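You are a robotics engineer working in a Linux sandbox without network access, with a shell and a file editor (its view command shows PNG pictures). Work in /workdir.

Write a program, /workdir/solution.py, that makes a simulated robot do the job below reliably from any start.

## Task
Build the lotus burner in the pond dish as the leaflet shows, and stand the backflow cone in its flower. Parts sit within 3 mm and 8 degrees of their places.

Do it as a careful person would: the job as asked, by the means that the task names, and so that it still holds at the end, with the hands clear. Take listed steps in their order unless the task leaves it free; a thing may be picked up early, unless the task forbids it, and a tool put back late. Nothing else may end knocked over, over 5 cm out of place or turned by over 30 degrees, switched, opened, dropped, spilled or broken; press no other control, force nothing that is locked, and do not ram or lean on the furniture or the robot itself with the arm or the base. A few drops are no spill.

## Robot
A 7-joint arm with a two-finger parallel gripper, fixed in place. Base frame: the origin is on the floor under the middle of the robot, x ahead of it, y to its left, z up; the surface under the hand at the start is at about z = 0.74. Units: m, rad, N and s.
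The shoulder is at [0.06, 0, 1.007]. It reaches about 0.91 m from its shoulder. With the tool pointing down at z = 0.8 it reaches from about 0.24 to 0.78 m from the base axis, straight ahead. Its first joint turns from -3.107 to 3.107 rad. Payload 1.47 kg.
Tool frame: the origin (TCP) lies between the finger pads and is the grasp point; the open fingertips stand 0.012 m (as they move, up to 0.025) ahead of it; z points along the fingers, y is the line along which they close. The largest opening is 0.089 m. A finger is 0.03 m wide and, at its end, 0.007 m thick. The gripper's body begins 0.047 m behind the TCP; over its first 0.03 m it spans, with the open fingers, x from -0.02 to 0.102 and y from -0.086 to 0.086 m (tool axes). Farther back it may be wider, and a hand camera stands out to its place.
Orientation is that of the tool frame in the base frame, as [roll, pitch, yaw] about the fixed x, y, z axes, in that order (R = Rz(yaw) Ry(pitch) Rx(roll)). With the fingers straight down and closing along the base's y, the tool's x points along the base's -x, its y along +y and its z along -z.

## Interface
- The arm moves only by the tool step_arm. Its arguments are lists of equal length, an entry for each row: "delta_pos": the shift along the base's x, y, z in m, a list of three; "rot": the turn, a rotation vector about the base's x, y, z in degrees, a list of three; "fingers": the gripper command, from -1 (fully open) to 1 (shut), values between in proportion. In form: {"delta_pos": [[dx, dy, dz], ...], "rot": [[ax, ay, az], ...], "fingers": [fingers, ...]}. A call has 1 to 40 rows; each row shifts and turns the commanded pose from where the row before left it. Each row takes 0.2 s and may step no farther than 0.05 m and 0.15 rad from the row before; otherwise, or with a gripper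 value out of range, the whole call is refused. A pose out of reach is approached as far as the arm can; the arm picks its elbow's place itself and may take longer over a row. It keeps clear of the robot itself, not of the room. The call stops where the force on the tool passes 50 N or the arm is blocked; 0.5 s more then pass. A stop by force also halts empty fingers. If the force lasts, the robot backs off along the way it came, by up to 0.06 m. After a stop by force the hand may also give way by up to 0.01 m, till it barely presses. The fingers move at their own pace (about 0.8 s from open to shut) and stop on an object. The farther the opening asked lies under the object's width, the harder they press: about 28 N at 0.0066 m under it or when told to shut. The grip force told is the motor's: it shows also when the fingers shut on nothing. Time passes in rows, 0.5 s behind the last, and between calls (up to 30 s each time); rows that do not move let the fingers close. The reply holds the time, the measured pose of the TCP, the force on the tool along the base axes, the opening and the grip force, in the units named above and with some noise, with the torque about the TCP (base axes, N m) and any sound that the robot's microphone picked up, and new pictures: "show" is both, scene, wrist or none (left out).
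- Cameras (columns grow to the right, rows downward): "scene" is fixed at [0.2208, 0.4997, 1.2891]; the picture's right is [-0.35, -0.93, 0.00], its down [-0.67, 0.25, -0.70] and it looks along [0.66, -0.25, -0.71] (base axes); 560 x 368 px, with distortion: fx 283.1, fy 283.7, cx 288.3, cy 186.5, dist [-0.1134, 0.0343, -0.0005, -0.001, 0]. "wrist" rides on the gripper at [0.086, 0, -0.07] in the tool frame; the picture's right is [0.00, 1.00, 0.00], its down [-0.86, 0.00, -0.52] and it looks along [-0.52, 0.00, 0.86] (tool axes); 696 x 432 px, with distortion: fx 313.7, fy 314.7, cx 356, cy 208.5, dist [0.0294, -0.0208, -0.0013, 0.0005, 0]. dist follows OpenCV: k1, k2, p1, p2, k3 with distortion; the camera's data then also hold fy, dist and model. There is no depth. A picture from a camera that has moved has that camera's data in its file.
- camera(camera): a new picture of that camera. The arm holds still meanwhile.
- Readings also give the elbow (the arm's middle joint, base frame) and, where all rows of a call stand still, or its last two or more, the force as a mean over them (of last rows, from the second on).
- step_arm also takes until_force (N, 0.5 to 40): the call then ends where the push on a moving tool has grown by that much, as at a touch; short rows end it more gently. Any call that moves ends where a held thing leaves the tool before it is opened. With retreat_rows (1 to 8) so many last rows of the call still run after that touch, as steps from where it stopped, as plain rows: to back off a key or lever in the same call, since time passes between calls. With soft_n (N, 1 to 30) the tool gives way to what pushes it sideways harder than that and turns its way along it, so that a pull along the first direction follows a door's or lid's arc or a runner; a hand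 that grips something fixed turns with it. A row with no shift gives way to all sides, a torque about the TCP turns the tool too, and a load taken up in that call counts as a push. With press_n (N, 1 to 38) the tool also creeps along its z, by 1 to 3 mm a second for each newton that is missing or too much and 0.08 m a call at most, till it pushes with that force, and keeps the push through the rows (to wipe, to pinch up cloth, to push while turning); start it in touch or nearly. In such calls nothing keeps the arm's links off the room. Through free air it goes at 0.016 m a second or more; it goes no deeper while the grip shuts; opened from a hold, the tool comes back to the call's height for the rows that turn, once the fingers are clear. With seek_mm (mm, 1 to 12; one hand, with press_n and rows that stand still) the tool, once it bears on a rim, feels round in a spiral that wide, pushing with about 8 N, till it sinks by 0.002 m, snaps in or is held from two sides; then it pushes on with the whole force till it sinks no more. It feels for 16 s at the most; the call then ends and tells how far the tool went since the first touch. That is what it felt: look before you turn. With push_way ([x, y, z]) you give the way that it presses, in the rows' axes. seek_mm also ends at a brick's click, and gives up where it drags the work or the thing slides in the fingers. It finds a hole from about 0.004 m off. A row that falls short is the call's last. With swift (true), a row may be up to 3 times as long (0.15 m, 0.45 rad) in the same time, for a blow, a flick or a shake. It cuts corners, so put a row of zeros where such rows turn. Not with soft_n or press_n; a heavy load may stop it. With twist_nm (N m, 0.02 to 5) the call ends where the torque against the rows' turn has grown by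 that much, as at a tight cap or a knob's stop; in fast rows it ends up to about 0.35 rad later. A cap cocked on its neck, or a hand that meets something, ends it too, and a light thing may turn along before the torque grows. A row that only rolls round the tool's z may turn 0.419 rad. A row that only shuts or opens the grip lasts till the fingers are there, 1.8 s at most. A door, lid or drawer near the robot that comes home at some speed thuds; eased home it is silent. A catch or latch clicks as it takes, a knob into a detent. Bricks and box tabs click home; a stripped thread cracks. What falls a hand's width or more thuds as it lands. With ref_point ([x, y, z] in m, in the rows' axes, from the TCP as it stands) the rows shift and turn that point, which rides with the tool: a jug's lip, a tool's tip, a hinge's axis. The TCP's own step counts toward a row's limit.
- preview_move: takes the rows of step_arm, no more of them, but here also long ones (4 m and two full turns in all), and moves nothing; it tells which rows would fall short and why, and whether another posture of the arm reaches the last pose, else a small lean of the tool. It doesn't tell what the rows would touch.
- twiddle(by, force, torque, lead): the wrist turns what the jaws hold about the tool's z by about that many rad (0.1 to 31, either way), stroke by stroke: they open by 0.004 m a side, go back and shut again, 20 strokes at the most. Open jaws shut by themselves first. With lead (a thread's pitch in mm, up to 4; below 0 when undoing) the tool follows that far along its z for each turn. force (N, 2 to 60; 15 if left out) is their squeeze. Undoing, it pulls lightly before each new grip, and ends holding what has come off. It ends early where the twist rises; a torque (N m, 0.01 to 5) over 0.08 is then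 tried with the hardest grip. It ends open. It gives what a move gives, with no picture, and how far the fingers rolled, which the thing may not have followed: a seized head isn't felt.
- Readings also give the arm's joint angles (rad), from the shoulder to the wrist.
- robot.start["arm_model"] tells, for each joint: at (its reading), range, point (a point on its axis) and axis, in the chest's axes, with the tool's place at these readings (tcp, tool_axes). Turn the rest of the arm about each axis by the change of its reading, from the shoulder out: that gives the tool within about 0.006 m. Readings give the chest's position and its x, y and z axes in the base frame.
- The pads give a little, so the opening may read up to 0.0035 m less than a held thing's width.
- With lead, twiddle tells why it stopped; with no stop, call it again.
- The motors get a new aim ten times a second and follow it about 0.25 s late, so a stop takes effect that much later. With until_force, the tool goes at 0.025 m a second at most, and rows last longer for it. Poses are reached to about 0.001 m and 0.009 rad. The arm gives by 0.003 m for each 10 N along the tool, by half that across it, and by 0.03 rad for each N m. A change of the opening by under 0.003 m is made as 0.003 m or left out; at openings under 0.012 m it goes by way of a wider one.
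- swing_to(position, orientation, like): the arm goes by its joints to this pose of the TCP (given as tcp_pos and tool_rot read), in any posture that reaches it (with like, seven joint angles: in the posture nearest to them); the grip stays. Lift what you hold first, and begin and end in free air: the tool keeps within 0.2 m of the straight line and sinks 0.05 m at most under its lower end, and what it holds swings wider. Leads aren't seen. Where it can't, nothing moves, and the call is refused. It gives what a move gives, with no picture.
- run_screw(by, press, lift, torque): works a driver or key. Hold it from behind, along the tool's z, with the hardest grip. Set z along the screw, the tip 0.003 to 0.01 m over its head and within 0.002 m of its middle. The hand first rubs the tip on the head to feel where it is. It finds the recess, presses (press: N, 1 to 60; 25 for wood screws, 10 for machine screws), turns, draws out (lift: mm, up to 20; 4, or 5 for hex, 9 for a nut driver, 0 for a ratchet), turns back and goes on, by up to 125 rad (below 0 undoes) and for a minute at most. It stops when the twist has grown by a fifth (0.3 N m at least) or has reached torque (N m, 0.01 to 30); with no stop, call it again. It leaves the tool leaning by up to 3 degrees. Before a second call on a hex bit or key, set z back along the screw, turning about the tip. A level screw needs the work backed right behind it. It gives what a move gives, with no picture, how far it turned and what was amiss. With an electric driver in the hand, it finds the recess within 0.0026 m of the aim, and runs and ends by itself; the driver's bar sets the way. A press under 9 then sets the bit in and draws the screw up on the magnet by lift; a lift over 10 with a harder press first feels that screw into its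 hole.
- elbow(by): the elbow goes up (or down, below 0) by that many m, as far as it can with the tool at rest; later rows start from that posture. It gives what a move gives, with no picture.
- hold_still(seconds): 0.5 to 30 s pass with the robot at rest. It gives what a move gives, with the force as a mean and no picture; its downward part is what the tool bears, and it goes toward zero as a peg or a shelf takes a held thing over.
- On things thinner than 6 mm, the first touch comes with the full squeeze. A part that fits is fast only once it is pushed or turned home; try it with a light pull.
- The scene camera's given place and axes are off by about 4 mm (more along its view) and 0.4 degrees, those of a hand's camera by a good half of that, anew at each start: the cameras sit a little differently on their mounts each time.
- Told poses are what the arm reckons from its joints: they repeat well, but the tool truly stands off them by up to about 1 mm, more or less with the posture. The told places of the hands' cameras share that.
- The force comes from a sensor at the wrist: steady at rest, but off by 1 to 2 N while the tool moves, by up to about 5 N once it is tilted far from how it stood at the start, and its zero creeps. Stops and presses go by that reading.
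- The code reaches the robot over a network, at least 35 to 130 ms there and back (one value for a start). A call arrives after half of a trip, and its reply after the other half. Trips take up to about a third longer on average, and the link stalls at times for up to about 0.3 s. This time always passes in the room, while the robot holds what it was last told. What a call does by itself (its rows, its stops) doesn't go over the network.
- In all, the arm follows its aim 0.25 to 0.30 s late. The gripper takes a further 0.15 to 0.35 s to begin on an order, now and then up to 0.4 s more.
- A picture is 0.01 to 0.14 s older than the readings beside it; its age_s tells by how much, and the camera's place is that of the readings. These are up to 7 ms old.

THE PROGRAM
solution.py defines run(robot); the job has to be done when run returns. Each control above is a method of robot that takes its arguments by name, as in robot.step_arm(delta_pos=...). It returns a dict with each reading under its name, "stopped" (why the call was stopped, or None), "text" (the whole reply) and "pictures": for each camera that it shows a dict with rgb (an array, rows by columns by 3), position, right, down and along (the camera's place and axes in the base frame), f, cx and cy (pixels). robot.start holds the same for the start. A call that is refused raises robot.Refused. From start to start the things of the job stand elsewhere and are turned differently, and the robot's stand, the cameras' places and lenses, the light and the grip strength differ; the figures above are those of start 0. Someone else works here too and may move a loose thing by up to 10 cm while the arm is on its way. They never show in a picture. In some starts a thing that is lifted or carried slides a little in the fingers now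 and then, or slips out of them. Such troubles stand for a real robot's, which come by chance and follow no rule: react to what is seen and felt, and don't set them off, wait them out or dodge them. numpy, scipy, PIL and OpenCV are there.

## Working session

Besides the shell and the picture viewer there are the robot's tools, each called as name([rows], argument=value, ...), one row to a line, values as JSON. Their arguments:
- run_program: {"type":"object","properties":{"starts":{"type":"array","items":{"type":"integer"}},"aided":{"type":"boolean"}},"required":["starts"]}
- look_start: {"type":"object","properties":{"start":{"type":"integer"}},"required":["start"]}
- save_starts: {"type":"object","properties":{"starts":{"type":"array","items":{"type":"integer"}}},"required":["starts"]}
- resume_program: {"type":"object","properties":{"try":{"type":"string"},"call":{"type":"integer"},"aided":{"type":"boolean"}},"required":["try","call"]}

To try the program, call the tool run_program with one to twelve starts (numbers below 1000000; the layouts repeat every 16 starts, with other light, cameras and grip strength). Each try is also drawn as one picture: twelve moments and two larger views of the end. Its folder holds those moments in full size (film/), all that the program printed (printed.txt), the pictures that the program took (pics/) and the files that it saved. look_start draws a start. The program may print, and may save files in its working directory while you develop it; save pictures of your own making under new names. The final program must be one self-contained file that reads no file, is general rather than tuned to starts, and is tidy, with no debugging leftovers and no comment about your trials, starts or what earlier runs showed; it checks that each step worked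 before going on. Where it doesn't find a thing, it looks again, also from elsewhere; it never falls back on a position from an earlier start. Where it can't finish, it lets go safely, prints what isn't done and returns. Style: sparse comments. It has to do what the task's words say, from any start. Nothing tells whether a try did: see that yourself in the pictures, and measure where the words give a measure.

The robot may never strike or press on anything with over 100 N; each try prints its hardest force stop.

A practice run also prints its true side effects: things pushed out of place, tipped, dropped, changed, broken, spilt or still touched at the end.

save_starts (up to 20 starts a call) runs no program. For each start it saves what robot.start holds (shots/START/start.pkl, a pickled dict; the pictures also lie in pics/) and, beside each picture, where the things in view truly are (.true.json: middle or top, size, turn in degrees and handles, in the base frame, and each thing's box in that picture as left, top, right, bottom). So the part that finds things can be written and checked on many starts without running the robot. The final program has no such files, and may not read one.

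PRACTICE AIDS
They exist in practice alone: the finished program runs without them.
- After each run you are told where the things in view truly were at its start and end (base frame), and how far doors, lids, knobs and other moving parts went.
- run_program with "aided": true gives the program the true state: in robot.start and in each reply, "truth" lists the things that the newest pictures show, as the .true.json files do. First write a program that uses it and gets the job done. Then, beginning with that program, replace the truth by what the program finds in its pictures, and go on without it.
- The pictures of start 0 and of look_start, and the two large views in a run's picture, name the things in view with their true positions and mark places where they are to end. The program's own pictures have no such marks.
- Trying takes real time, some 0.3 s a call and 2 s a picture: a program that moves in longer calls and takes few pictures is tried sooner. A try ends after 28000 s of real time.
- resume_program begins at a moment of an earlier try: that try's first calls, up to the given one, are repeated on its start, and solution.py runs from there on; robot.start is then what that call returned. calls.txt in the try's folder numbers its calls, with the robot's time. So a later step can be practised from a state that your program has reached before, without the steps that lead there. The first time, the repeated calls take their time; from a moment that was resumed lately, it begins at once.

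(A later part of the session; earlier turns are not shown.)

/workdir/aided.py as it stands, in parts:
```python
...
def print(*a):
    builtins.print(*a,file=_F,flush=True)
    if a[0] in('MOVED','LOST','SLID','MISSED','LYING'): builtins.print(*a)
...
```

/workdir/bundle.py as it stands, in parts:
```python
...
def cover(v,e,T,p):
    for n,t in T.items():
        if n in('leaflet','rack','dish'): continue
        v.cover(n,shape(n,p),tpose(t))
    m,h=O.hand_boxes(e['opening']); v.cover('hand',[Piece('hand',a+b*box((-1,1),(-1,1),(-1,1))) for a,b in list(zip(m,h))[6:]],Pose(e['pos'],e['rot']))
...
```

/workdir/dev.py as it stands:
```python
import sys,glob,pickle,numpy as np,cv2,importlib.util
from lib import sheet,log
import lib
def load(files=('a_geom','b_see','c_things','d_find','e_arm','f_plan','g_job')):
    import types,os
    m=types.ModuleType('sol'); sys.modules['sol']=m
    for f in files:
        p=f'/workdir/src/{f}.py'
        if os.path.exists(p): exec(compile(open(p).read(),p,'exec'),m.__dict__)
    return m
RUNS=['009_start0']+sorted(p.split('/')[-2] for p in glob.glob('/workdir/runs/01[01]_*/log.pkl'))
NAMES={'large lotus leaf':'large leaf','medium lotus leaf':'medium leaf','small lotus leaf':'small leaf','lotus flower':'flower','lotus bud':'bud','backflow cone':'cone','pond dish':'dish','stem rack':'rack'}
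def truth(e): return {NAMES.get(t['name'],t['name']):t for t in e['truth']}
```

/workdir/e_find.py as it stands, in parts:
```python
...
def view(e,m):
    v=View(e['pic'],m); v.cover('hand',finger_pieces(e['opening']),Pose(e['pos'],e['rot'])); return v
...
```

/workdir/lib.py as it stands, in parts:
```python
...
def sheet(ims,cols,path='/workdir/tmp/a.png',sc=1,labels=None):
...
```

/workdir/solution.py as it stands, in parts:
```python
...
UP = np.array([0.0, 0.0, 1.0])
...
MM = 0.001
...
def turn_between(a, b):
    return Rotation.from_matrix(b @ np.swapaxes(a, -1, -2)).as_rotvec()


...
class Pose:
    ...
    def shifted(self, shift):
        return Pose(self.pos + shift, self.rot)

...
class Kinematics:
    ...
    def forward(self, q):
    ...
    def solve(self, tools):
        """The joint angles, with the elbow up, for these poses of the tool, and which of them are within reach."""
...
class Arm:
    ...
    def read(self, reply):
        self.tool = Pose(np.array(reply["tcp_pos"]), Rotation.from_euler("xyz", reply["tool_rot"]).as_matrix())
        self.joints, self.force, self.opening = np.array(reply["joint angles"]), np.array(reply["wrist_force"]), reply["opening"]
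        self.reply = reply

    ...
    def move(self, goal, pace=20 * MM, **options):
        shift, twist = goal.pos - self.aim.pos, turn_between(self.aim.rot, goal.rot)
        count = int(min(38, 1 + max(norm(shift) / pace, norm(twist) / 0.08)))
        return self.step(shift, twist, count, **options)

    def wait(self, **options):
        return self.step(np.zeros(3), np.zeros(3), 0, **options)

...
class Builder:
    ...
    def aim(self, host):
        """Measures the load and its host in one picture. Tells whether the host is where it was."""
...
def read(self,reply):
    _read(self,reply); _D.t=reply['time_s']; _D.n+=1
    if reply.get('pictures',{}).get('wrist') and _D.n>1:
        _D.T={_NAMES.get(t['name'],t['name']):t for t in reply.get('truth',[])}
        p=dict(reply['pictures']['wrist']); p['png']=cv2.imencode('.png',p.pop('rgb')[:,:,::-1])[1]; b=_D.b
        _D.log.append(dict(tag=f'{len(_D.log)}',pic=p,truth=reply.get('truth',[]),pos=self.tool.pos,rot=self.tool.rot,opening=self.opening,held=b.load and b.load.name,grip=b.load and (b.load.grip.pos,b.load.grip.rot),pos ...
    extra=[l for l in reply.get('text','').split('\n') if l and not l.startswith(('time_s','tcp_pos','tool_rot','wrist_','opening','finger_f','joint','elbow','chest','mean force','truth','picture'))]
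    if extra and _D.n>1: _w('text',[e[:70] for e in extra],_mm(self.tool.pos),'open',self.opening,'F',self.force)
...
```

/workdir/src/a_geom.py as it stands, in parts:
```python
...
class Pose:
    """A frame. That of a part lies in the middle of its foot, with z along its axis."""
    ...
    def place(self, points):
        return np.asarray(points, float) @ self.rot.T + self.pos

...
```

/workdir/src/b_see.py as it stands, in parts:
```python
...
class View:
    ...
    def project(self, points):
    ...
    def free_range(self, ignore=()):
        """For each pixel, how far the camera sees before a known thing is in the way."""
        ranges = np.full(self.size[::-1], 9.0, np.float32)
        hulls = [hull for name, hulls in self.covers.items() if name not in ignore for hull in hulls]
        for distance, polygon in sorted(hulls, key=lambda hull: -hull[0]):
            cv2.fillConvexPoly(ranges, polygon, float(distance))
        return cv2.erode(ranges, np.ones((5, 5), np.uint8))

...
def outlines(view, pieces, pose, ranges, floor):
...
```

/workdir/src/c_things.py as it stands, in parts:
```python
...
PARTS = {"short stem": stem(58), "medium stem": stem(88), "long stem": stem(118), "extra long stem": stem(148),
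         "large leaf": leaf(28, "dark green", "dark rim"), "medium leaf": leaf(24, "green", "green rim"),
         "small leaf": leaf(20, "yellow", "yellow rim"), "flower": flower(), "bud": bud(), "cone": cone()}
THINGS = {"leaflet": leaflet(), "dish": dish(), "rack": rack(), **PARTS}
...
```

run_program(starts=[0,3,4,11], aided=true)

```text
start 0: the program ran to its end; ended at 797 s after 506 calls; force stops 0; side effects: none; picture: runs/013_start0/film.png
truly, at the start (base frame, m): pond dish middle [0.53, 0.152, 0.757], turned 91.0 degrees; short stem middle [0.544, 0.402, 0.775], turned -54.0 degrees; large lotus leaf middle [0.402, -0.033, 0.754], turned 168.0 degrees; medium stem middle [0.464, 0.512, 0.79], turned -54.0 degrees; medium lotus leaf middle [0.716, -0.103, 0.754], turned -54.0 degrees; long stem middle [0.57, 0.366, 0.805], turned -54.0 degrees; small lotus leaf middle [0.765, -0.291, 0.754], turned 76.0 degrees; extra long stem middle [0.491, 0.475, 0.82], turned -54.0 degrees; lotus flower middle [0.65, -0.007, 0.758], turned 71.0 degrees; lotus bud middle [0.66, 0.245, 0.78], turned -69.0 degrees; backflow cone middle [0.469, -0.007, 0.757], turned -136.0 degrees
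truly, at the end (base frame, m): pond dish middle [0.53, 0.152, 0.757], turned 91.0 degrees; short stem middle [0.566, 0.183, 0.789], turned -133.0 degrees; large lotus leaf middle [0.566, 0.183, 0.818], turned -167.0 degrees; medium stem middle [0.523, 0.195, 0.804], turned -52.0 degrees; medium lotus leaf middle [0.523, 0.195, 0.848], turned -23.0 degrees; long stem middle [0.49, 0.164, 0.819], turned -54.0 degrees; small lotus leaf middle [0.49, 0.164, 0.878], turned 121.0 degrees; extra long stem middle [0.502, 0.121, 0.834], turned -176.0 degrees; lotus flower middle [0.502, 0.122, 0.912], turned 88.0 degrees; lotus bud middle [0.547, 0.1, 0.8], turned -21.0 degrees; backflow cone middle [0.502, 0.123, 0.933], turned -120.0 degrees; stem rack middle [0.517, 0.439, 0.75], turned -54.0 degrees
The lotus burner is built and the cone stands in its flower.

start 3: the program ran to its end; ended at 815 s after 556 calls; force stops 0; side effects: none; picture: runs/013_start3/film.png
truly, at the start (base frame, m): pond dish middle [0.589, 0.19, 0.757], turned -147.0 degrees; short stem middle [0.618, 0.423, 0.775], turned -92.0 degrees; large lotus leaf middle [0.522, 0.0, 0.754], turned -18.0 degrees; medium stem middle [0.623, 0.558, 0.79], turned -92.0 degrees; medium lotus leaf middle [0.583, -0.12, 0.754], turned 116.0 degrees; long stem middle [0.616, 0.378, 0.805], turned -92.0 degrees; small lotus leaf middle [0.7, -0.084, 0.754], turned -146.0 degrees; extra long stem middle [0.622, 0.513, 0.82], turned -92.0 degrees; lotus flower middle [0.609, -0.036, 0.758], turned 139.0 degrees; lotus bud middle [0.5, 0.446, 0.78], turned 61.0 degrees; backflow cone middle [0.462, -0.122, 0.757], turned 48.0 degrees
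truly, at the end (base frame, m): pond dish middle [0.589, 0.19, 0.757], turned -147.0 degrees; short stem middle [0.544, 0.204, 0.789], turned -1.0 degrees; large lotus leaf middle [0.544, 0.204, 0.818], turned 4.0 degrees; medium stem middle [0.557, 0.161, 0.804], turned 16.0 degrees; medium lotus leaf middle [0.557, 0.161, 0.848], turned 146.0 degrees; long stem middle [0.6, 0.149, 0.819], turned -22.0 degrees; small lotus leaf middle [0.601, 0.149, 0.878], turned -122.0 degrees; extra long stem middle [0.63, 0.182, 0.834], turned -87.0 degrees; lotus flower middle [0.63, 0.182, 0.912], turned 160.0 degrees; lotus bud middle [0.5, 0.446, 0.781], turned 62.0 degrees; backflow cone middle [0.462, -0.122, 0.757], turned 48.0 degrees; stem rack middle [0.62, 0.469, 0.75], turned -92.0 degrees; leaflet middle [0.812, 0.582, 0.873], turned -81.0 degrees
Trouble: the arm finds no clear way.
Trouble: the arm finds no clear way.
Trouble: the arm finds no clear way.
Trouble: the arm finds no clear way.
Not done: bud, cone; the arm finds no clear way.

start 4: the program ran to its end; ended at 324 s after 198 calls; force stops 0; side effects: none; picture: runs/013_start4/film.png
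truly, at the start (base frame, m): pond dish middle [0.706, 0.09, 0.757], turned -49.0 degrees; short stem middle [0.693, 0.381, 0.775], turned -90.0 degrees; large lotus leaf middle [0.48, 0.133, 0.754], turned 118.0 degrees; medium stem middle [0.692, 0.516, 0.79], turned -90.0 degrees; medium lotus leaf middle [0.605, -0.152, 0.754], turned -180.0 degrees; long stem middle [0.693, 0.336, 0.805], turned -90.0 degrees; small lotus leaf middle [0.683, -0.3, 0.754], turned 40.0 degrees; extra long stem middle [0.692, 0.471, 0.82], turned -90.0 degrees; lotus flower middle [0.675, -0.142, 0.758], turned 94.0 degrees; lotus bud middle [0.469, 0.525, 0.78], turned 145.0 degrees; backflow cone middle [0.627, -0.203, 0.757], turned -168.0 degrees
truly, at the end (base frame, m): pond dish middle [0.706, 0.09, 0.757], turned -49.0 degrees; short stem middle [0.694, 0.383, 0.775], turned -89.0 degrees; large lotus leaf middle [0.48, 0.133, 0.754], turned 118.0 degrees; medium stem middle [0.693, 0.517, 0.79], turned -90.0 degrees; medium lotus leaf middle [0.605, -0.152, 0.754], turned -180.0 degrees; long stem middle [0.694, 0.337, 0.805], turned -90.0 degrees; small lotus leaf middle [0.683, -0.3, 0.754], turned 40.0 degrees; extra long stem middle [0.693, 0.472, 0.82], turned -90.0 degrees; lotus flower middle [0.675, -0.142, 0.758], turned 94.0 degrees; lotus bud middle [0.469, 0.525, 0.78], turned 145.0 degrees; backflow cone middle [0.627, -0.203, 0.757], turned -168.0 degrees; stem rack middle [0.693, 0.427, 0.75], turned -90.0 degrees; leaflet middle [0.9, 0.481, 0.873], turned -106.0 degrees
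Trouble: the arm finds no clear way.
Trouble: the arm finds no clear way.
Trouble: the arm finds no clear way.
Trouble: the arm finds no clear way.
Not done: short stem, large leaf, medium stem, medium leaf, long stem, small leaf, extra long stem, flower, bud, cone; the arm finds no clear way.

start 11: the program ran to its end; ended at 934 s after 538 calls; force stops 0; side effects: none; picture: runs/013_start11/film.png
truly, at the start (base frame, m): pond dish middle [0.665, 0.131, 0.757], turned -95.0 degrees; short stem middle [0.501, 0.391, 0.775], turned -119.0 degrees; large lotus leaf middle [0.879, -0.024, 0.754], turned -143.0 degrees; medium stem middle [0.567, 0.508, 0.79], turned -119.0 degrees; medium lotus leaf middle [0.67, -0.082, 0.754], turned -8.0 degrees; long stem middle [0.479, 0.351, 0.805], turned -119.0 degrees; small lotus leaf middle [0.627, -0.267, 0.754], turned -146.0 degrees; extra long stem middle [0.545, 0.469, 0.82], turned -119.0 degrees; lotus flower middle [0.657, -0.014, 0.758], turned -83.0 degrees; lotus bud middle [0.713, 0.348, 0.78], turned -83.0 degrees; backflow cone middle [0.569, -0.116, 0.757], turned 69.0 degrees; stem rack middle [0.523, 0.43, 0.75], turned -119.0 degrees
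truly, at the end (base frame, m): pond dish middle [0.665, 0.131, 0.757], turned -95.0 degrees; short stem middle [0.627, 0.105, 0.789], turned 167.0 degrees; large lotus leaf middle [0.627, 0.105, 0.818], turned -41.0 degrees; medium stem middle [0.668, 0.088, 0.804], turned 174.0 degrees; medium lotus leaf middle [0.669, 0.089, 0.848], turned 37.0 degrees; long stem middle [0.704, 0.115, 0.819], turned -119.0 degrees; small lotus leaf middle [0.704, 0.115, 0.878], turned -112.0 degrees; extra long stem middle [0.7, 0.156, 0.834], turned -88.0 degrees; lotus flower middle [0.702, 0.153, 0.912], turned -127.0 degrees; lotus bud middle [0.667, 0.179, 0.777], turned -127.0 degrees; backflow cone middle [0.569, -0.116, 0.757], turned 69.0 degrees; stem rack middle [0.523, 0.43, 0.75], turned -119.0 degrees; leaflet middle [0.868, 0.501, 0.873], turned -91.0 degrees
Trouble: the bud has not stayed in its place.
Trouble: the fingers do not get round the bud.
Trouble: the fingers do not get round the bud.
Trouble: the fingers do not get round the bud.
Not done: bud, cone; the fingers do not get round the bud.
```

```bash
cd /workdir && cut -c1-150 runs/013_start0/trace.txt | sed -n 1,110p
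```

```text
   3    6.8  swing [450.0 -17.4 1080.0] True dq 0.01
   3    6.8  search ['leaflet', 'dish', 'rack', 'large leaf', 'medium leaf', 'small leaf', 'flower', 'bud', 'cone']
   4    8.8   swing [520.0 380.0 1060.0] True dq 0.15
   5    9.6   PIC 0
   6   11.4   swing [550.0 50.0 1060.0] True dq 0.01
   7   12.2   PIC 1
   8   14.1   swing [520.0 -250.0 1060.0] True dq 0.01
   9   15.0   PIC 2
   9   15.0   find_leaflet leaflet sup 0.88 seen 56 
   9   15.0   find_dish dish sup 0.73 seen 308 err[1.3 2.0 0.0] tilt 0.0/0
   9   15.0   find_rack rack sup 0.37 seen 152 
   9   15.0   find_standing large leaf sup 0.78 seen 65 err[1.8 1.5 0.4] tilt 0.0/0
   9   15.0   find_standing medium leaf sup 0.84 seen 77 err[1.4 1.4 0.6] tilt 0.0/0
   9   15.0   find_standing small leaf sup 0.74 seen 64 err[1.5 1.3 0.5] tilt 0.0/0
   9   15.0   find_standing flower sup 0.64 seen 147 err[0.7 2.4 -0.1] tilt 0.0/0
   9   15.0   find_standing bud sup 0.75 seen 67 err[1.6 2.1 0.6] tilt 0.0/0
   9   15.0   find_standing cone sup 0.71 seen 14 err[0.9 1.2 0.0] tilt 0.0/0
   9   15.0  add short stem
   9   15.0   locate short stem
   9   15.0    sort_stems
  10   22.7     swing [411.3 441.2 985.6] True dq 0.05
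  11   24.4     PIC 3
  11   24.4     fit_flat rack sup 0.38 seen 96 err[-1.2 -0.7 0.0] tilt 0.0/0
  12   29.6     swing [499.5 336.0 985.6] True dq 0.2
  13   30.4     PIC 4
  13   30.4     fit_flat rack sup 0.30 seen 93 err[0.4 -0.4 0.0] tilt 0.0/0
  13   30.4     find_stems short stem sup 0.51 seen 12 err[-0.7 -0.0 -0.1] tilt 0.0/0
  13   30.4     find_stems medium stem sup 0.39 seen 80 err[-0.2 -0.4 -0.2] tilt 0.1/0
  13   30.4     find_stems long stem sup 0.51 seen 149 err[-0.2 -0.3 -0.2] tilt 0.1/0
  13   30.4     find_stems extra long stem sup 0.51 seen 176 err[-0.1 0.3 -0.6] tilt 0.1/0
  13   30.4   take short stem [566.7 184.8 760.0]
  15   37.6    swing [542.3 407.9 966.6] True dq 0.07
  16   38.5    PIC 5
  16   38.5    fit_flat rack sup 0.57 seen 46 err[-1.1 1.1 0.0] tilt 0.0/0
  16   38.5    fit_planted short stem sup 0.46 seen 25 err[-1.7 1.7 -0.0] tilt 0.0/0
  21   51.0    PIC 6
  21   51.0    fit_flat rack sup 0.62 seen 48 err[-0.6 0.7 0.0] tilt 0.0/0
  21   51.0    fit_planted short stem sup 0.49 seen 75 err[-1.2 1.1 -0.1] tilt 0.0/0
  25   56.2    grasp short stem
  26   57.7     -> (0.0121, 'lean 0')
  31   66.1   set_on 0
  32   68.2    swing [571.9 186.7 878.9] True dq 0.01
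  33   69.0    PIC 7
  33   69.0    fit_held short stem sup 0.37 seen 108 err[-0.4 1.0 -0.3] tilt 0.5/1
  33   69.0    fit_flat dish sup 0.77 seen 166 err[0.4 0.8 0.0] tilt 0.0/0
  37   74.1    insert 0
  42   81.5     PIC 8
  42   81.5     fit_held short stem sup 0.41 seen 95 err[-0.0 0.8 0.5] tilt 0.6/0
  42   81.5     fit_flat dish sup 0.77 seen 147 err[0.4 0.6 0.0] tilt 0.0/0
  47   90.3     text ['stopped in row 14: the force on the tool changed by as much as was ask'] [571.3 184.7 813.9] open 0.0121 F [-0.3 -0.2  0.5]
  47   90.3     -> (True, '[-0.0 -0.1 0.2]')
  47   90.3   let_go [565.8 183.3 760.0] 
  54   99.7   PIC 9
  54   99.7   fit_built short stem sup 0.75 seen 42 err[-0.1 0.5 0.0] tilt 0.2/0
  54   99.7  add large leaf
  54   99.7   take large leaf [565.8 183.3 804.0]
  56  103.6    swing [403.8 -31.5 843.6] True dq 0.01
  57  104.5    PIC 10
  57  104.5    fit_standing cone sup 0.71 seen 38 err[0.1 0.1 0.0] tilt 0.0/0
  57  104.5    fit_standing large leaf sup 0.80 seen 102 err[0.5 0.8 0.4] tilt 0.0/0
  62  112.7    PIC 11
  62  112.7    fit_standing large leaf sup 0.69 seen 110 err[0.6 0.4 0.3] tilt 0.0/0
  66  117.7    grasp large leaf
  67  119.7     -> (0.0572, 'lean 0')
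  72  127.1   set_on short stem
  73  128.9    swing [542.2 175.0 907.9] True dq 0.01
  74  129.8    PIC 12
  74  129.8    fit_held large leaf sup 0.60 seen 110 err[0.2 0.3 0.3] tilt 0.4/1
  74  129.8    fit_flat dish sup 0.74 seen 195 err[0.3 0.7 0.0] tilt 0.0/0
  74  129.8    fit_built short stem sup 0.62 seen 38 err[-0.3 0.4 0.1] tilt 0.5/0
  78  135.7    insert short stem
  83  143.1     PIC 13
  83  143.1     fit_held large leaf sup 0.62 seen 110 err[0.6 0.5 -0.4] tilt 0.4/0
  83  143.1     fit_flat dish sup 0.73 seen 111 err[0.4 0.9 0.0] tilt 0.0/0
  83  143.1     fit_built short stem sup 0.71 seen 32 err[-0.2 0.6 0.1] tilt 0.7/0
  88  151.6     -> (True, '[1.3 -0.1 -0.2]')
  88  151.6   let_go [565.8 183.6 804.0] 
  95  161.6   PIC 14
  95  161.6   fit_built large leaf sup 0.65 seen 101 err[-0.0 0.5 -0.0] tilt 0.5/0
  95  161.6  add medium stem
  95  161.6   take medium stem [522.6 195.8 760.0]
  97  169.1    swing [450.9 517.8 999.8] True dq 0.02
  98  170.0    PIC 15
  98  170.0    fit_flat rack sup 0.53 seen 63 err[-1.9 -0.2 0.0] tilt 0.0/0
  98  170.0    fit_planted medium stem sup 0.47 seen 55 err[-1.0 -0.3 0.0] tilt 0.1/0
 103  182.5    PIC 16
 103  182.5    fit_flat rack sup 0.50 seen 42 err[-1.0 -0.5 0.0] tilt 0.0/0
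 103  182.5    fit_planted medium stem sup 0.31 seen 83 err[-0.6 0.0 -0.1] tilt 0.1/0
 107  187.5    grasp medium stem
 108  189.0     -> (0.0121, 'lean -16')
 111  195.0   set_on 1
 112  197.2    swing [510.9 200.5 939.1] True dq 0.04
 113  198.1    PIC 17
 113  198.1    fit_held medium stem sup 0.53 seen 163 err[-0.6 -0.2 -0.5] tilt 0.2/1
 113  198.1    fit_flat dish sup 0.74 seen 220 err[-1.0 0.1 0.0] tilt 0.0/0
 117  203.2    insert 1
 122  211.8     PIC 18
 122  211.8     fit_held medium stem sup 0.47 seen 118 err[-0.5 -0.3 -0.3] tilt 0.3/1
 122  211.8     fit_flat dish sup 0.79 seen 251 err[-0.7 -0.3 0.0] tilt 0.0/0
 127  220.3     -> (True, '[1.4 -0.4 -0.5]')
 127  220.3   let_go [521.6 194.6 760.0] 
 134  230.8   PIC 19
 134  230.8   fit_built medium stem sup 0.63 seen 53 err[-0.5 -0.2 -0.1] tilt 0.2/0
 134  230.8  add medium leaf
 134  230.8   take medium leaf [521.6 194.6 834.0]
 136  235.7    swing [717.4 -101.6 845.1] True dq 0.0
 137  236.6    PIC 20
 137  236.6    fit_standing flower sup 0.61 seen 9 err[-1.1 1.9 -0.0] tilt 0.0/0
 137  236.6    fit_standing medium leaf sup 0.76 seen 87 err[0.2 0.6 0.6] tilt 0.0/0
 142  244.9    PIC 21
```

```bash
cd /workdir && grep -n "add bud" -A22 runs/013_start3/trace.txt | cut -c1-200 | head -30; echo; grep "add short" -A42 runs/013_start4/trace.txt | cut -c1-200 | sed -n 12,42p; echo;  grep "add bud" -A48 runs/013_start11/trace.txt | cut -c1-170 | head -50; head -30 runs/013_start0/calls.txt | cut -c1-200 | tail -14
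```

```text
255: 375  583.1  add bud
256- 375  583.1   take bud [623.6 232.6 760.0]
257- 377  587.0    swing [503.6 443.9 880.2] True dq 0.01
258- 378  587.9    PIC 49
259- 378  587.9    fit_flat rack sup 0.57 seen 4 err[-1.5 0.2 0.0] tilt 0.0/0
260- 378  587.9    fit_standing bud sup 0.65 seen 95 err[-1.7 0.8 0.5] tilt 0.0/0
261- 383  596.0    PIC 50
262- 383  596.0    fit_standing bud sup 0.50 seen 150 err[-1.7 0.7 0.6] tilt 0.0/0
263- 387  600.7    grasp bud
264- 388  602.1     -> (0.0211, 'lean -24')
265- 393  609.0   set_on 4
266- 393  609.0    swing [622.8 238.5 1026.1] False dq 2.21 q [0.64 0.76 0.02 1.21 0.38 1.36 1.05] [ 0.56  0.68  0.    0.94 -0.38  1.7  -1.16]
267- 394  610.0    swing [502.3 443.4 921.4] True dq 0.02
268- 394  610.0    swing [622.8 238.5 1026.1] False dq 2.25 q [0.63 0.74 0.02 1.13 0.37 1.45 1.09] [ 0.56  0.68  0.    0.94 -0.38  1.7  -1.16]
269- 394  610.0    swing [622.8 238.5 1066.1] False dq 2.31 q [0.63 0.74 0.02 1.13 0.37 1.45 1.09] [ 0.56  0.76  0.    0.68 -0.4   1.86 -1.22]
270- 395  611.3    swing [502.4 443.5 961.0] True dq 0.02
271- 395  611.3    swing [622.8 238.5 1066.1] False dq 2.34 q [0.63 0.73 0.02 1.03 0.36 1.55 1.12] [ 0.56  0.76  0.    0.68 -0.4   1.86 -1.22]
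272- 395  611.3    EXC Trouble('the arm finds no clear way')
273- 395  611.3   EXC Trouble('the arm finds no clear way')
274- 395  611.3  put_back
275- 395  611.3   set_on [498.3 446.7 740.1]
276- 396  612.5    swing [503.5 443.7 880.2] True dq 0.03
277- 397  613.3    PIC 51
--
284: 417  642.0  add bud
285- 417  642.0   take bud [623.6 232.6 760.0]
286- 419  644.6    swing [503.0 444.0 880.3] True dq 0.04
287- 420  645.4    PIC 53
288- 420  645.4    fit_flat rack sup 0.57 seen 4 err[-1.8 0.3 0.0] tilt 0.0/0
289- 420  645.4    fit_standing bud sup 0.63 seen 95 err[-1.8 1.4 -0.4] tilt 0.0/0

  21   47.2     find_stems long stem sup 0.66 seen 146 err[2.0 2.9 0.2] tilt 0.3/0 BAD
  21   47.2     find_stems extra long stem sup 0.71 seen 236 err[1.5 3.3 0.7] tilt 0.2/0 BAD
  21   47.2   take short stem [700.2 46.0 760.0]
  23   52.4    swing [679.5 388.2 969.0] True dq 0.01
  24   53.2    PIC 9
  24   53.2    fit_flat rack sup 0.69 seen 33 err[1.1 2.7 0.0] tilt 0.0/0
  24   53.2    fit_planted short stem sup 0.48 seen 41 err[1.3 2.6 -0.0] tilt 0.0/0
  29   65.4    PIC 10
  29   65.4    fit_flat rack sup 0.63 seen 50 err[0.9 2.8 0.0] tilt 0.0/0
  29   65.4    fit_planted short stem sup 0.46 seen 99 err[0.4 2.8 0.2] tilt 0.1/0
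  33   70.2    grasp short stem
  34   71.5     -> (0.012, 'lean -24')
  39   79.6   set_on 0
  39   79.6    swing [705.4 30.9 879.2] False dq 3.17 q [ 0.62  0.75  0.05  1.06 -0.4   1.09 -2.1 ] [-0.09  0.87  0.    1.03  0.38  1.43  1.06]
  40   81.2    swing [607.5 347.7 1008.1] True dq 0.02
  40   81.2    swing [705.4 30.9 879.2] False dq 3.13 q [ 0.65  0.4   0.02  1.5  -0.4   1.01 -2.07] [-0.09  0.87  0.    1.03  0.38  1.43  1.06]
  40   81.2    swing [699.3 30.6 919.2] False dq 3.15 q [ 0.65  0.4   0.02  1.5  -0.4   1.01 -2.07] [-0.09  0.81  0.    1.01  0.38  1.5   1.08]
  41   82.8    swing [607.5 347.5 1047.7] True dq 0.03
  41   82.8    swing [699.3 30.6 919.2] False dq 3.19 q [ 0.65  0.39  0.03  1.41 -0.38  1.11 -2.1 ] [-0.09  0.81  0.    1.01  0.38  1.5   1.08]
  41   82.8    EXC Trouble('the arm finds no clear way')
  41   82.8   EXC Trouble('the arm finds no clear way')
  41   82.8  put_back
  41   82.8   set_on [693.4 383.8 746.2]
  42   84.2    swing [677.9 387.6 968.8] True dq 0.03
  43   85.0    PIC 11
  43   85.0    fit_held short stem sup 0.44 seen 120 err[0.7 2.5 0.8] tilt 0.5/0
  47   89.8    insert [693.4 383.8 746.2]
  52  101.3     PIC 12
  52  101.3     fit_held short stem sup 0.46 seen 119 err[0.1 2.0 0.9] tilt 0.5/0
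  57  109.5     -> (True, '[0.7 0.5 0.6]')
  57  109.5   let_go [693.4 383.8 746.2] 

 357  553.2  add bud
 357  553.2   take bud [654.4 183.1 760.0]
 359  557.8    swing [706.1 352.3 883.6] True dq 0.02
 360  558.5    PIC 49
 360  558.5    fit_standing bud sup 0.78 seen 105 err[2.6 -1.8 0.7] tilt 0.0/0 BAD
 365  566.5    PIC 50
 365  566.5    fit_standing bud sup 0.70 seen 149 err[2.3 -1.4 1.2] tilt 0.0/0
 369  571.1    grasp bud
 370  572.4     -> (0.0212, 'lean -32')
 375  578.9   set_on 4
 376  581.3    swing [646.1 187.4 1029.6] True dq 0.01
 377  582.1    PIC 51
 377  582.1    fit_held bud sup 0.64 seen 150 err[2.2 -1.0 0.5] tilt 0.3/0
 377  582.1    fit_flat dish sup 0.74 seen 45 err[2.7 -1.0 0.0] tilt 0.0/0
 381  586.8    insert 4
 386  599.1     PIC 52
 386  599.1     fit_held bud sup 0.55 seen 87 err[4.7 -2.7 1.2] tilt 10.5/1 BAD
 386  599.1     fit_flat dish sup 0.73 seen 219 err[2.0 -0.9 0.0] tilt 0.0/0
 391  606.5     text ['stopped in row 9: the force on the tool changed by as much as was aske'] [652.5 185.4 852.4] open 0.0212 F [-0.2  0.8 -0.2]
 395  610.5     PIC 53
 395  610.5     fit_held bud sup 0.55 seen 101 err[6.0 -3.8 1.0] tilt 0.5/14 BAD
 395  610.5     fit_flat dish sup 0.67 seen 191 err[2.0 -0.9 0.0] tilt 0.0/0
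 400  618.6     -> (True, '[1.1 0.3 0.6]')
 400  618.6   let_go [655.9 183.4 760.0] 
 405  628.2   PIC 54
 405  628.2   fit_built bud sup 0.10 seen 39 err[-10.7 5.3 23.5] tilt 1.3/117 BAD
 405  628.2   EXC Trouble('the bud has not stayed in its place')
 405  628.2  add bud
 405  628.2   locate bud
 405  628.2    search ['bud']
 406  632.2     swing [520.0 380.0 1060.0] True dq 0.13
 407  633.0     PIC 55
 408  634.5     swing [550.0 50.0 1060.0] True dq 0.02
 409  635.3     PIC 56
 410  637.6     swing [520.0 -250.0 1060.0] True dq 0.0
 411  639.2     PIC 57
 411  639.2     find_standing bud sup 0.43 seen 27 err[8.0 14.0 3.5] tilt 0.0/117 BAD
 411  639.2   take bud [655.9 183.4 760.0]
 413  643.3    swing [669.8 201.1 1029.7] True dq 0.01
 414  644.1    PIC 58
 414  644.1    fit_flat dish sup 0.76 seen 61 err[2.0 -1.5 0.0] tilt 0.0/0
 414  644.1    fit_standing bud sup 0.00 seen 0 err[8.0 14.0 3.5] tilt 0.0/117 BAD
 419  657.6    PIC 59
 419  657.6    fit_standing bud sup 0.02 seen 41 err[7.9 13.9 3.5] tilt 0.0/117 BAD
 422  663.3    swing [669.8 201.1 1029.7] True dq 0.03
 423  664.1    PIC 60
 423  664.1    fit_flat dish sup 0.77 seen 59 err[2.1 -1.6 0.0] tilt 0.0/0
 423  664.1    fit_standing bud sup 0.00 seen 0 err[8.0 14.0 3.5] tilt 0.0/117 BAD
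 426  675.3    PIC 61
 426  675.3    fit_standing bud sup 0.02 seen 41 err[8.0 13.9 3.5] tilt 0.0/117 BAD
17 47.5 s step_arm
18 48.9 s step_arm
19 50.1 s step_arm
20 51.0 s step_arm
21 52.2 s step_arm
22 53.6 s step_arm
23 54.9 s step_arm
24 56.2 s step_arm
25 57.7 s step_arm
26 59.4 s step_arm
27 60.6 s step_arm
28 61.9 s step_arm
29 63.2 s step_arm
30 66.1 s step_arm
```

```bash
cd /workdir && cat > pv.py <<'E'
"""pv.py run i [i..] : pictures with the beliefs (after the picture) drawn in; crop=cx,cy,half"""
from e_find import *
def state(e):
    P={k:Pose(*v) for k,v in e['poses'].items()}; tool=Pose(e['pos'],e['rot']); m=e['mount'] and Pose(*e['mount'])
    return P,tool,m,(Pose(*e['grip']) if e['held'] else None)
def fullview(e):
    P,tool,m,g=state(e); v=view(e,m)
    if g: v.cover(e['held'],PARTS[e['held']].pieces,tool@g)
    for n,p in P.items(): v.cover(n,THINGS[n].pieces,p)
    return v
def overlay(e,items,crop=None,size=600):
    v=fullview(e); im=e['pic']['rgb']
    cx,cy,h=crop or (348,216,348); k=size/(2*h); H=size if crop else int(432*k)
    o=np.array([size/2-k*cx,H/2-k*cy]); im=cv2.warpAffine(im,np.array([[k,0,o[0]],[0,k,o[1]]]),(size,H),flags=cv2.INTER_CUBIC); im=np.clip((im/255.)**0.8*1.15*255,0,255).astype(np.uint8)
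    for n,p,c in items:
        for l in outlines(v,THINGS[n].pieces,p,v.free_range([n,'hand']),0):
            for q in v.project(p.place(l.points)): cv2.circle(im,tuple((q*k+o).round().astype(int)),1,c,-1)
    return im
if __name__=='__main__':
    L=log(sys.argv[1]); a=sys.argv[2:]; crop=None; raw='raw' in a
    for x in a:
        if x.startswith('crop='): crop=tuple(map(float,x[5:].split(',')))
    I=[int(x) for x in a if x.lstrip('-').isdigit()]; ims=[]
    for i in I:
        P,tool,m,g=state(L[i]); it=[(n,p,(0,0,255)) for n,p in P.items()]+([(L[i]['held'],tool@g,(255,0,0))] if g else [])
        ims.append(overlay(L[i],[] if raw else it,crop,600 if len(I)<=4 else 450))
    sheet(ims,2 if len(I) in(2,4) else 3,'tmp/a.png',1,[str(i) for i in I])
E
python3 pv.py 013_start11 50 51 52 53 crop=356,280,150; grep -i -m3 -n "refus\|swing" runs/013_start4/calls.txt | cut -c1-300; ls runs/013_start4 runs/013_start4/pics | head -12
```

```text
2:2 5.7 s swing_to
3:3 7.7 s swing_to
5:5 10.1 s swing_to
runs/013_start4:
calls.txt
film
film.png
log.pkl
pics
printed.txt
solution.py
trace.txt

runs/013_start4/pics:
000_scene.json
```

View /workdir/tmp/a.png

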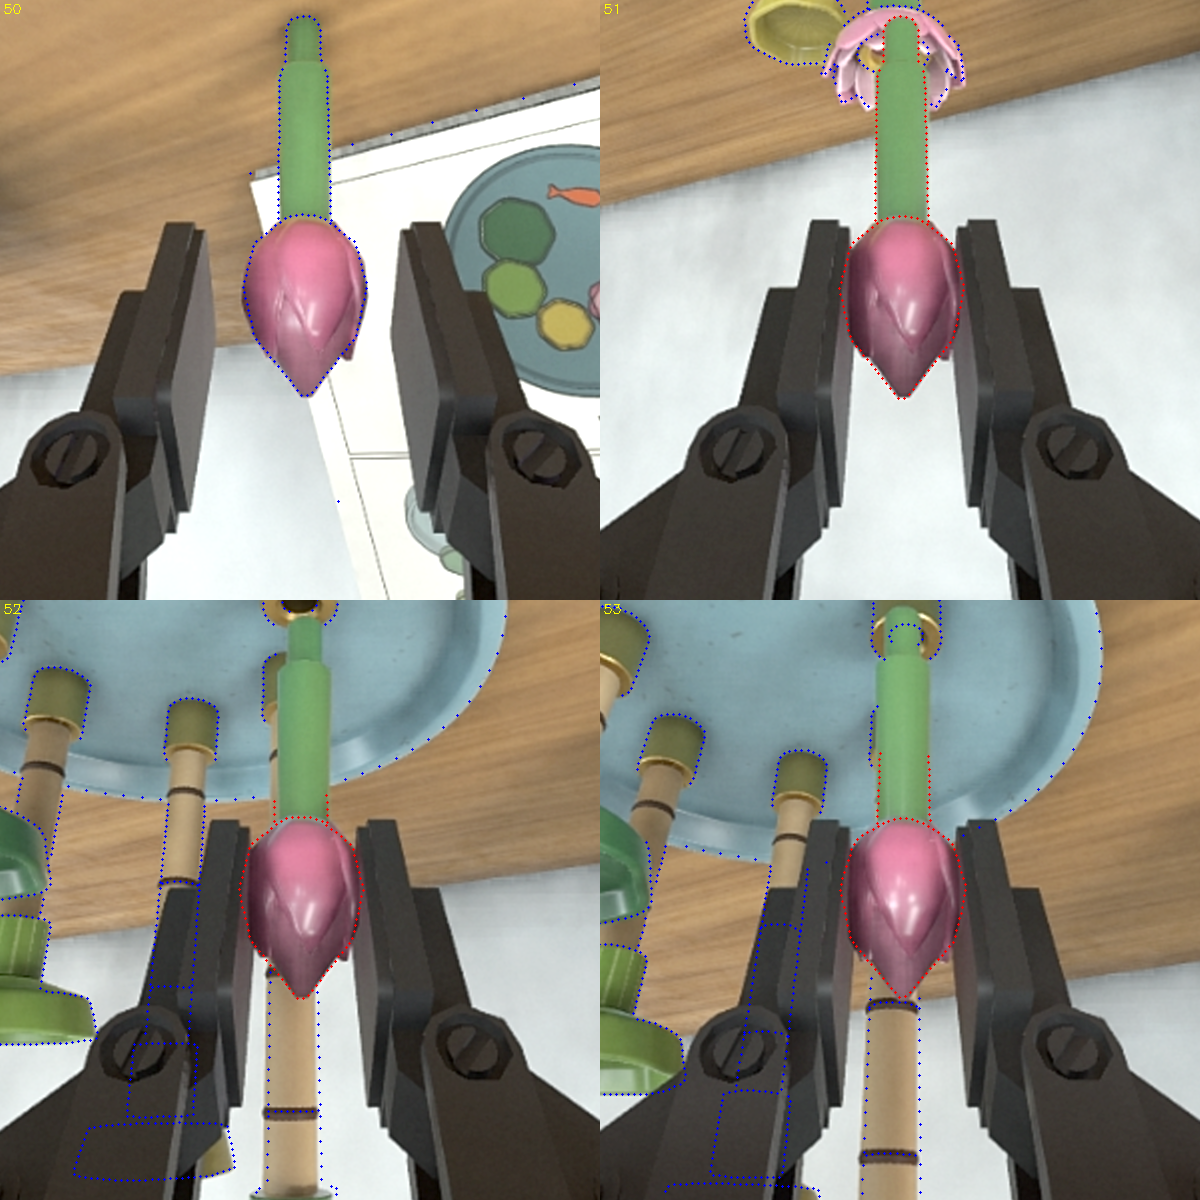

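```bash
cd /workdir
cat src/[a-e]_*.py > solution.py; cat >> solution.py <<'E'
def run(robot):
    import builtins
    a=Arm(robot); a.fingers=1.0; F=open('trace.txt','w')
    def P(*x): builtins.print(*x,file=F,flush=True)
    P(a.tool.pos,a.joints)
    q=np.array([[-0.09,0.87,0,1.03,0.38,1.43,1.06]]); pos,rot=a.kinematics.forward(q)[:2]; goal=Pose(pos[0]+UP*.03,rot[0]); q=a.kinematics.solve([goal])[0][0]
    def sw(g,q):
        try:
            r=robot.swing_to(position=g.pos.tolist(),like=q.tolist(),orientation=Rotation.from_matrix(g.rot).as_euler("xyz").tolist()); a.read(r); a.aim=g; P('ok',r['time_s'],np.round(q,2),a.joints.round(2),((a.tool.pos-g.pos)*1000).round(1),turn_between(g.rot,a.tool.rot).round(4)); return True
        except robot.Refused as e: P('REF',e); return False
    q0=a.joints.copy()
    if not sw(goal,q):
        for s in (.33,.67,1):
            qq=q0+(q-q0)*s; pos,rot=a.kinematics.forward(qq[None])[:2]; sw(Pose(pos[0],rot[0]),qq)
    def rep(tag): P(tag,a.reply['time_s'],((a.tool.pos-a.aim.pos)*1000).round(2),turn_between(a.aim.rot,a.tool.rot).round(4),a.force,a.joints.round(3))
    for i in range(3): a.wait(); rep('wait')
    for d in (-.02,-.02,.02,.02):
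        a.move(a.aim.shifted(UP*d),5*MM,until_force=6); rep(f'dz {d}'); a.wait(); rep('wait')
    for d in ([1,0,0],[1,0,0],[-1,0,0],[-1,0,0],[0,.5,0],[0,.5,0],[0,-.5,0],[0,-.5,0]):
        a.move(a.aim.shifted(np.array(d)*MM),5*MM,rest=2); rep(f'd {d}')
    for d in (-.004,)*5:
        a.move(a.aim.shifted(UP*d),2*MM,until_force=6,rest=0); rep(f'dz {d}')
    a.move(a.aim.shifted(UP*.02),20*MM); rep('fast up'); a.move(a.aim.shifted(UP*-.02),20*MM); rep('fast down')
E
```

```text
(no output)
```

resume_program(try="013_start4", call=38)

```text
start 4: the program ran to its end; ended at 118 s after 30 calls; force stops 0; side effects: lotus stem is still touched; picture: runs/014_start4/film.png
truly, at the start (base frame, m): pond dish middle [0.706, 0.09, 0.757], turned -49.0 degrees; short stem middle [0.693, 0.381, 0.775], turned -90.0 degrees; large lotus leaf middle [0.48, 0.133, 0.754], turned 118.0 degrees; medium stem middle [0.692, 0.516, 0.79], turned -90.0 degrees; medium lotus leaf middle [0.605, -0.152, 0.754], turned -180.0 degrees; long stem middle [0.693, 0.336, 0.805], turned -90.0 degrees; small lotus leaf middle [0.683, -0.3, 0.754], turned 40.0 degrees; extra long stem middle [0.692, 0.471, 0.82], turned -90.0 degrees; lotus flower middle [0.675, -0.142, 0.758], turned 94.0 degrees; lotus bud middle [0.469, 0.525, 0.78], turned 145.0 degrees; backflow cone middle [0.627, -0.203, 0.757], turned -168.0 degrees
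truly, at the end (base frame, m): pond dish middle [0.706, 0.09, 0.757], turned -49.0 degrees; short stem middle [0.701, 0.042, 0.862], turned 33.0 degrees; large lotus leaf middle [0.48, 0.133, 0.754], turned 118.0 degrees; medium stem middle [0.692, 0.516, 0.79], turned -90.0 degrees; medium lotus leaf middle [0.605, -0.152, 0.754], turned -180.0 degrees; long stem middle [0.693, 0.336, 0.805], turned -90.0 degrees; small lotus leaf middle [0.683, -0.3, 0.754], turned 40.0 degrees; extra long stem middle [0.692, 0.471, 0.82], turned -90.0 degrees; lotus flower middle [0.675, -0.142, 0.758], turned 94.0 degrees; lotus bud middle [0.469, 0.525, 0.78], turned 145.0 degrees; backflow cone middle [0.627, -0.203, 0.757], turned -168.0 degrees; stem rack middle [0.693, 0.426, 0.75], turned -90.0 degrees
```

```bash
cd /workdir && cat $(ls -d runs/* | tail -1)/trace.txt | cut -c1-330
```

```text
[0.6763 0.3873 0.9682] [ 0.623  0.75   0.049  1.065 -0.405  1.091 -2.105]
REF it found no way there; nothing moved
ok 81.9 [ 0.39  0.79  0.03  1.03 -0.15  1.23 -1.05] [ 0.4   0.79  0.    1.03 -0.13  1.23 -1.06] [ 0.4 -0.5  0.1] [ 0.0006  0.0004 -0.0012]
ok 83.9 [0.14 0.82 0.02 1.   0.12 1.36 0.03] [0.15 0.83 0.   0.99 0.13 1.37 0.03] [ 0.1 -0.1 -0.2] [0.     0.0026 0.0013]
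ok 85.9 [-0.09  0.86  0.    0.97  0.38  1.5   1.08] [-0.07  0.85 -0.04  0.98  0.41  1.5   1.07] [0.  0.4 0.7] [ 0.0022 -0.0038 -0.0029]
wait 86.8 [-0.09  0.28  0.3 ] [ 0.0022 -0.0038 -0.0009] [ 0.3  0.  -0.2] [-0.073  0.852 -0.038  0.977  0.407  1.499  1.07 ]
wait 87.6 [-0.19  0.28  0.3 ] [ 0.0022 -0.0038 -0.0009] [ 0.2  0.  -0.2] [-0.073  0.852 -0.038  0.977  0.407  1.499  1.07 ]
wait 88.4 [-0.19  0.28  0.3 ] [ 0.0022 -0.0038 -0.0009] [ 0.2  0.  -0.4] [-0.073  0.852 -0.038  0.977  0.407  1.499  1.07 ]
dz -0.02 90.3 [-0.29  0.18  0.1 ] [ 0.0019 -0.0029 -0.0005] [ 0.3  0.1 -0.5] [-0.072  0.86  -0.038  1.019  0.408  1.452  1.052]
wait 91.1 [-0.19  0.18  0.3 ] [ 0.0022 -0.0038 -0.0009] [ 0.3  0.1 -0.5] [-0.072  0.86  -0.038  1.019  0.408  1.452  1.052]
dz -0.02 92.9 [-0.19 -0.22  0.  ] [ 0.0019 -0.0029 -0.0005] [ 0.4  0.1 -0.4] [-0.07   0.874 -0.038  1.051  0.412  1.41   1.037]
wait 93.8 [-0.19 -0.22  0.3 ] [ 0.0022 -0.0038 -0.0009] [ 0.2 -0.1 -0.3] [-0.07   0.874 -0.038  1.051  0.412  1.41   1.037]
dz 0.02 95.6 [ 0.01 -0.12 -0.2 ] [ 0.0022 -0.0038 -0.0009] [ 0.4  0.  -0.6] [-0.072  0.86  -0.038  1.018  0.408  1.452  1.052]
wait 96.4 [ 0.01 -0.02 -0.4 ] [ 0.0022 -0.0038 -0.0009] [ 0.4  0.  -0.6] [-0.072  0.86  -0.038  1.019  0.408  1.452  1.052]
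dz 0.02 98.3 [-0.09 -0.02  0.  ] [ 0.0022 -0.0038 -0.0009] [ 0.3 -0.2 -0.5] [-0.075  0.852 -0.037  0.977  0.405  1.499  1.07 ]
wait 99.1 [-0.09 -0.02 -0.1 ] [ 0.0022 -0.0038 -0.0009] [ 0.2 -0.1 -0.6] [-0.075  0.853 -0.037  0.976  0.405  1.499  1.07 ]
d [1, 0, 0] 100.5 [-0.09 -0.62 -0.1 ] [ 0.0022 -0.0038 -0.0009] [ 0.3 -0.1 -0.6] [-0.075  0.859 -0.037  0.967  0.405  1.503  1.072]
d [1, 0, 0] 101.7 [ 0.11 -0.02  0.1 ] [ 0.0022 -0.0038 -0.0009] [ 0.4 -0.1 -0.3] [-0.075  0.866 -0.037  0.953  0.405  1.508  1.075]
d [-1, 0, 0] 103.0 [0.11 0.38 0.2 ] [ 0.0022 -0.0038 -0.0009] [ 0.5 -0.4 -0.5] [-0.075  0.86  -0.037  0.963  0.405  1.504  1.073]
d [-1, 0, 0] 104.2 [-0.29  0.08 -0.2 ] [ 0.0022 -0.0038 -0.0009] [ 0.5 -0.1 -0.2] [-0.075  0.852 -0.037  0.977  0.405  1.499  1.07 ]
d [0, 0.5, 0] 105.4 [-0.29 -0.42 -0.1 ] [ 0.0022 -0.0038 -0.0009] [ 0.4  0.  -0.3] [-0.075  0.852 -0.037  0.977  0.405  1.499  1.07 ]
d [0, 0.5, 0] 106.6 [ 0.41 -0.12 -0.1 ] [ 0.0022 -0.0038 -0.0009] [ 0.5 -0.1 -0.2] [-0.073  0.855 -0.037  0.972  0.405  1.499  1.072]
d [0, -0.5, 0] 107.9 [ 0.41  0.38 -0.1 ] [ 0.0022 -0.0038 -0.0009] [ 0.4 -0.2 -0.4] [-0.073  0.855 -0.037  0.972  0.405  1.499  1.072]
d [0, -0.5, 0] 109.1 [-0.19 -0.02  0.1 ] [ 0.0022 -0.0038 -0.0009] [ 0.3 -0.3 -0.4] [-0.075  0.852 -0.037  0.977  0.405  1.499  1.07 ]
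dz -0.004 110.3 [-0.39 -0.12 -0.3 ] [ 0.0019 -0.0029 -0.0005] [ 0.3 -0.1 -0.4] [-0.073  0.855 -0.037  0.984  0.407  1.491  1.066]
dz -0.004 111.6 [-0.19 -0.02 -0.1 ] [ 0.0019 -0.0029 -0.0005] [ 0.7 -0.1 -0.6] [-0.073  0.855 -0.037  0.993  0.407  1.48   1.063]
dz -0.004 112.8 [ 0.11 -0.32 -0.1 ] [ 0.0022 -0.0038 -0.0009] [ 0.3 -0.4 -0.4] [-0.073  0.859 -0.037  1.     0.407  1.471  1.059]
dz -0.004 114.0 [ 0.01 -0.52 -0.1 ] [ 0.0019 -0.0029 -0.0005] [ 0.6 -0.1 -0.2] [-0.073  0.86  -0.037  1.007  0.407  1.463  1.056]
dz -0.004 115.3 [ 0.01 -0.32  0.8 ] [ 0.0019 -0.0029 -0.0005] [ 0.5 -0.3 -0.4] [-0.073  0.862 -0.037  1.014  0.408  1.456  1.054]
fast up 116.5 [-0.29 -0.32  0.1 ] [ 0.0022 -0.0038 -0.0009] [ 0.4 -0.2 -0.3] [-0.075  0.853 -0.037  0.976  0.405  1.499  1.072]
fast down 117.7 [0.01 0.48 0.3 ] [ 0.0019 -0.0029 -0.0005] [ 0.5 -0.1 -0.6] [-0.072  0.86  -0.037  1.018  0.408  1.452  1.054]
```

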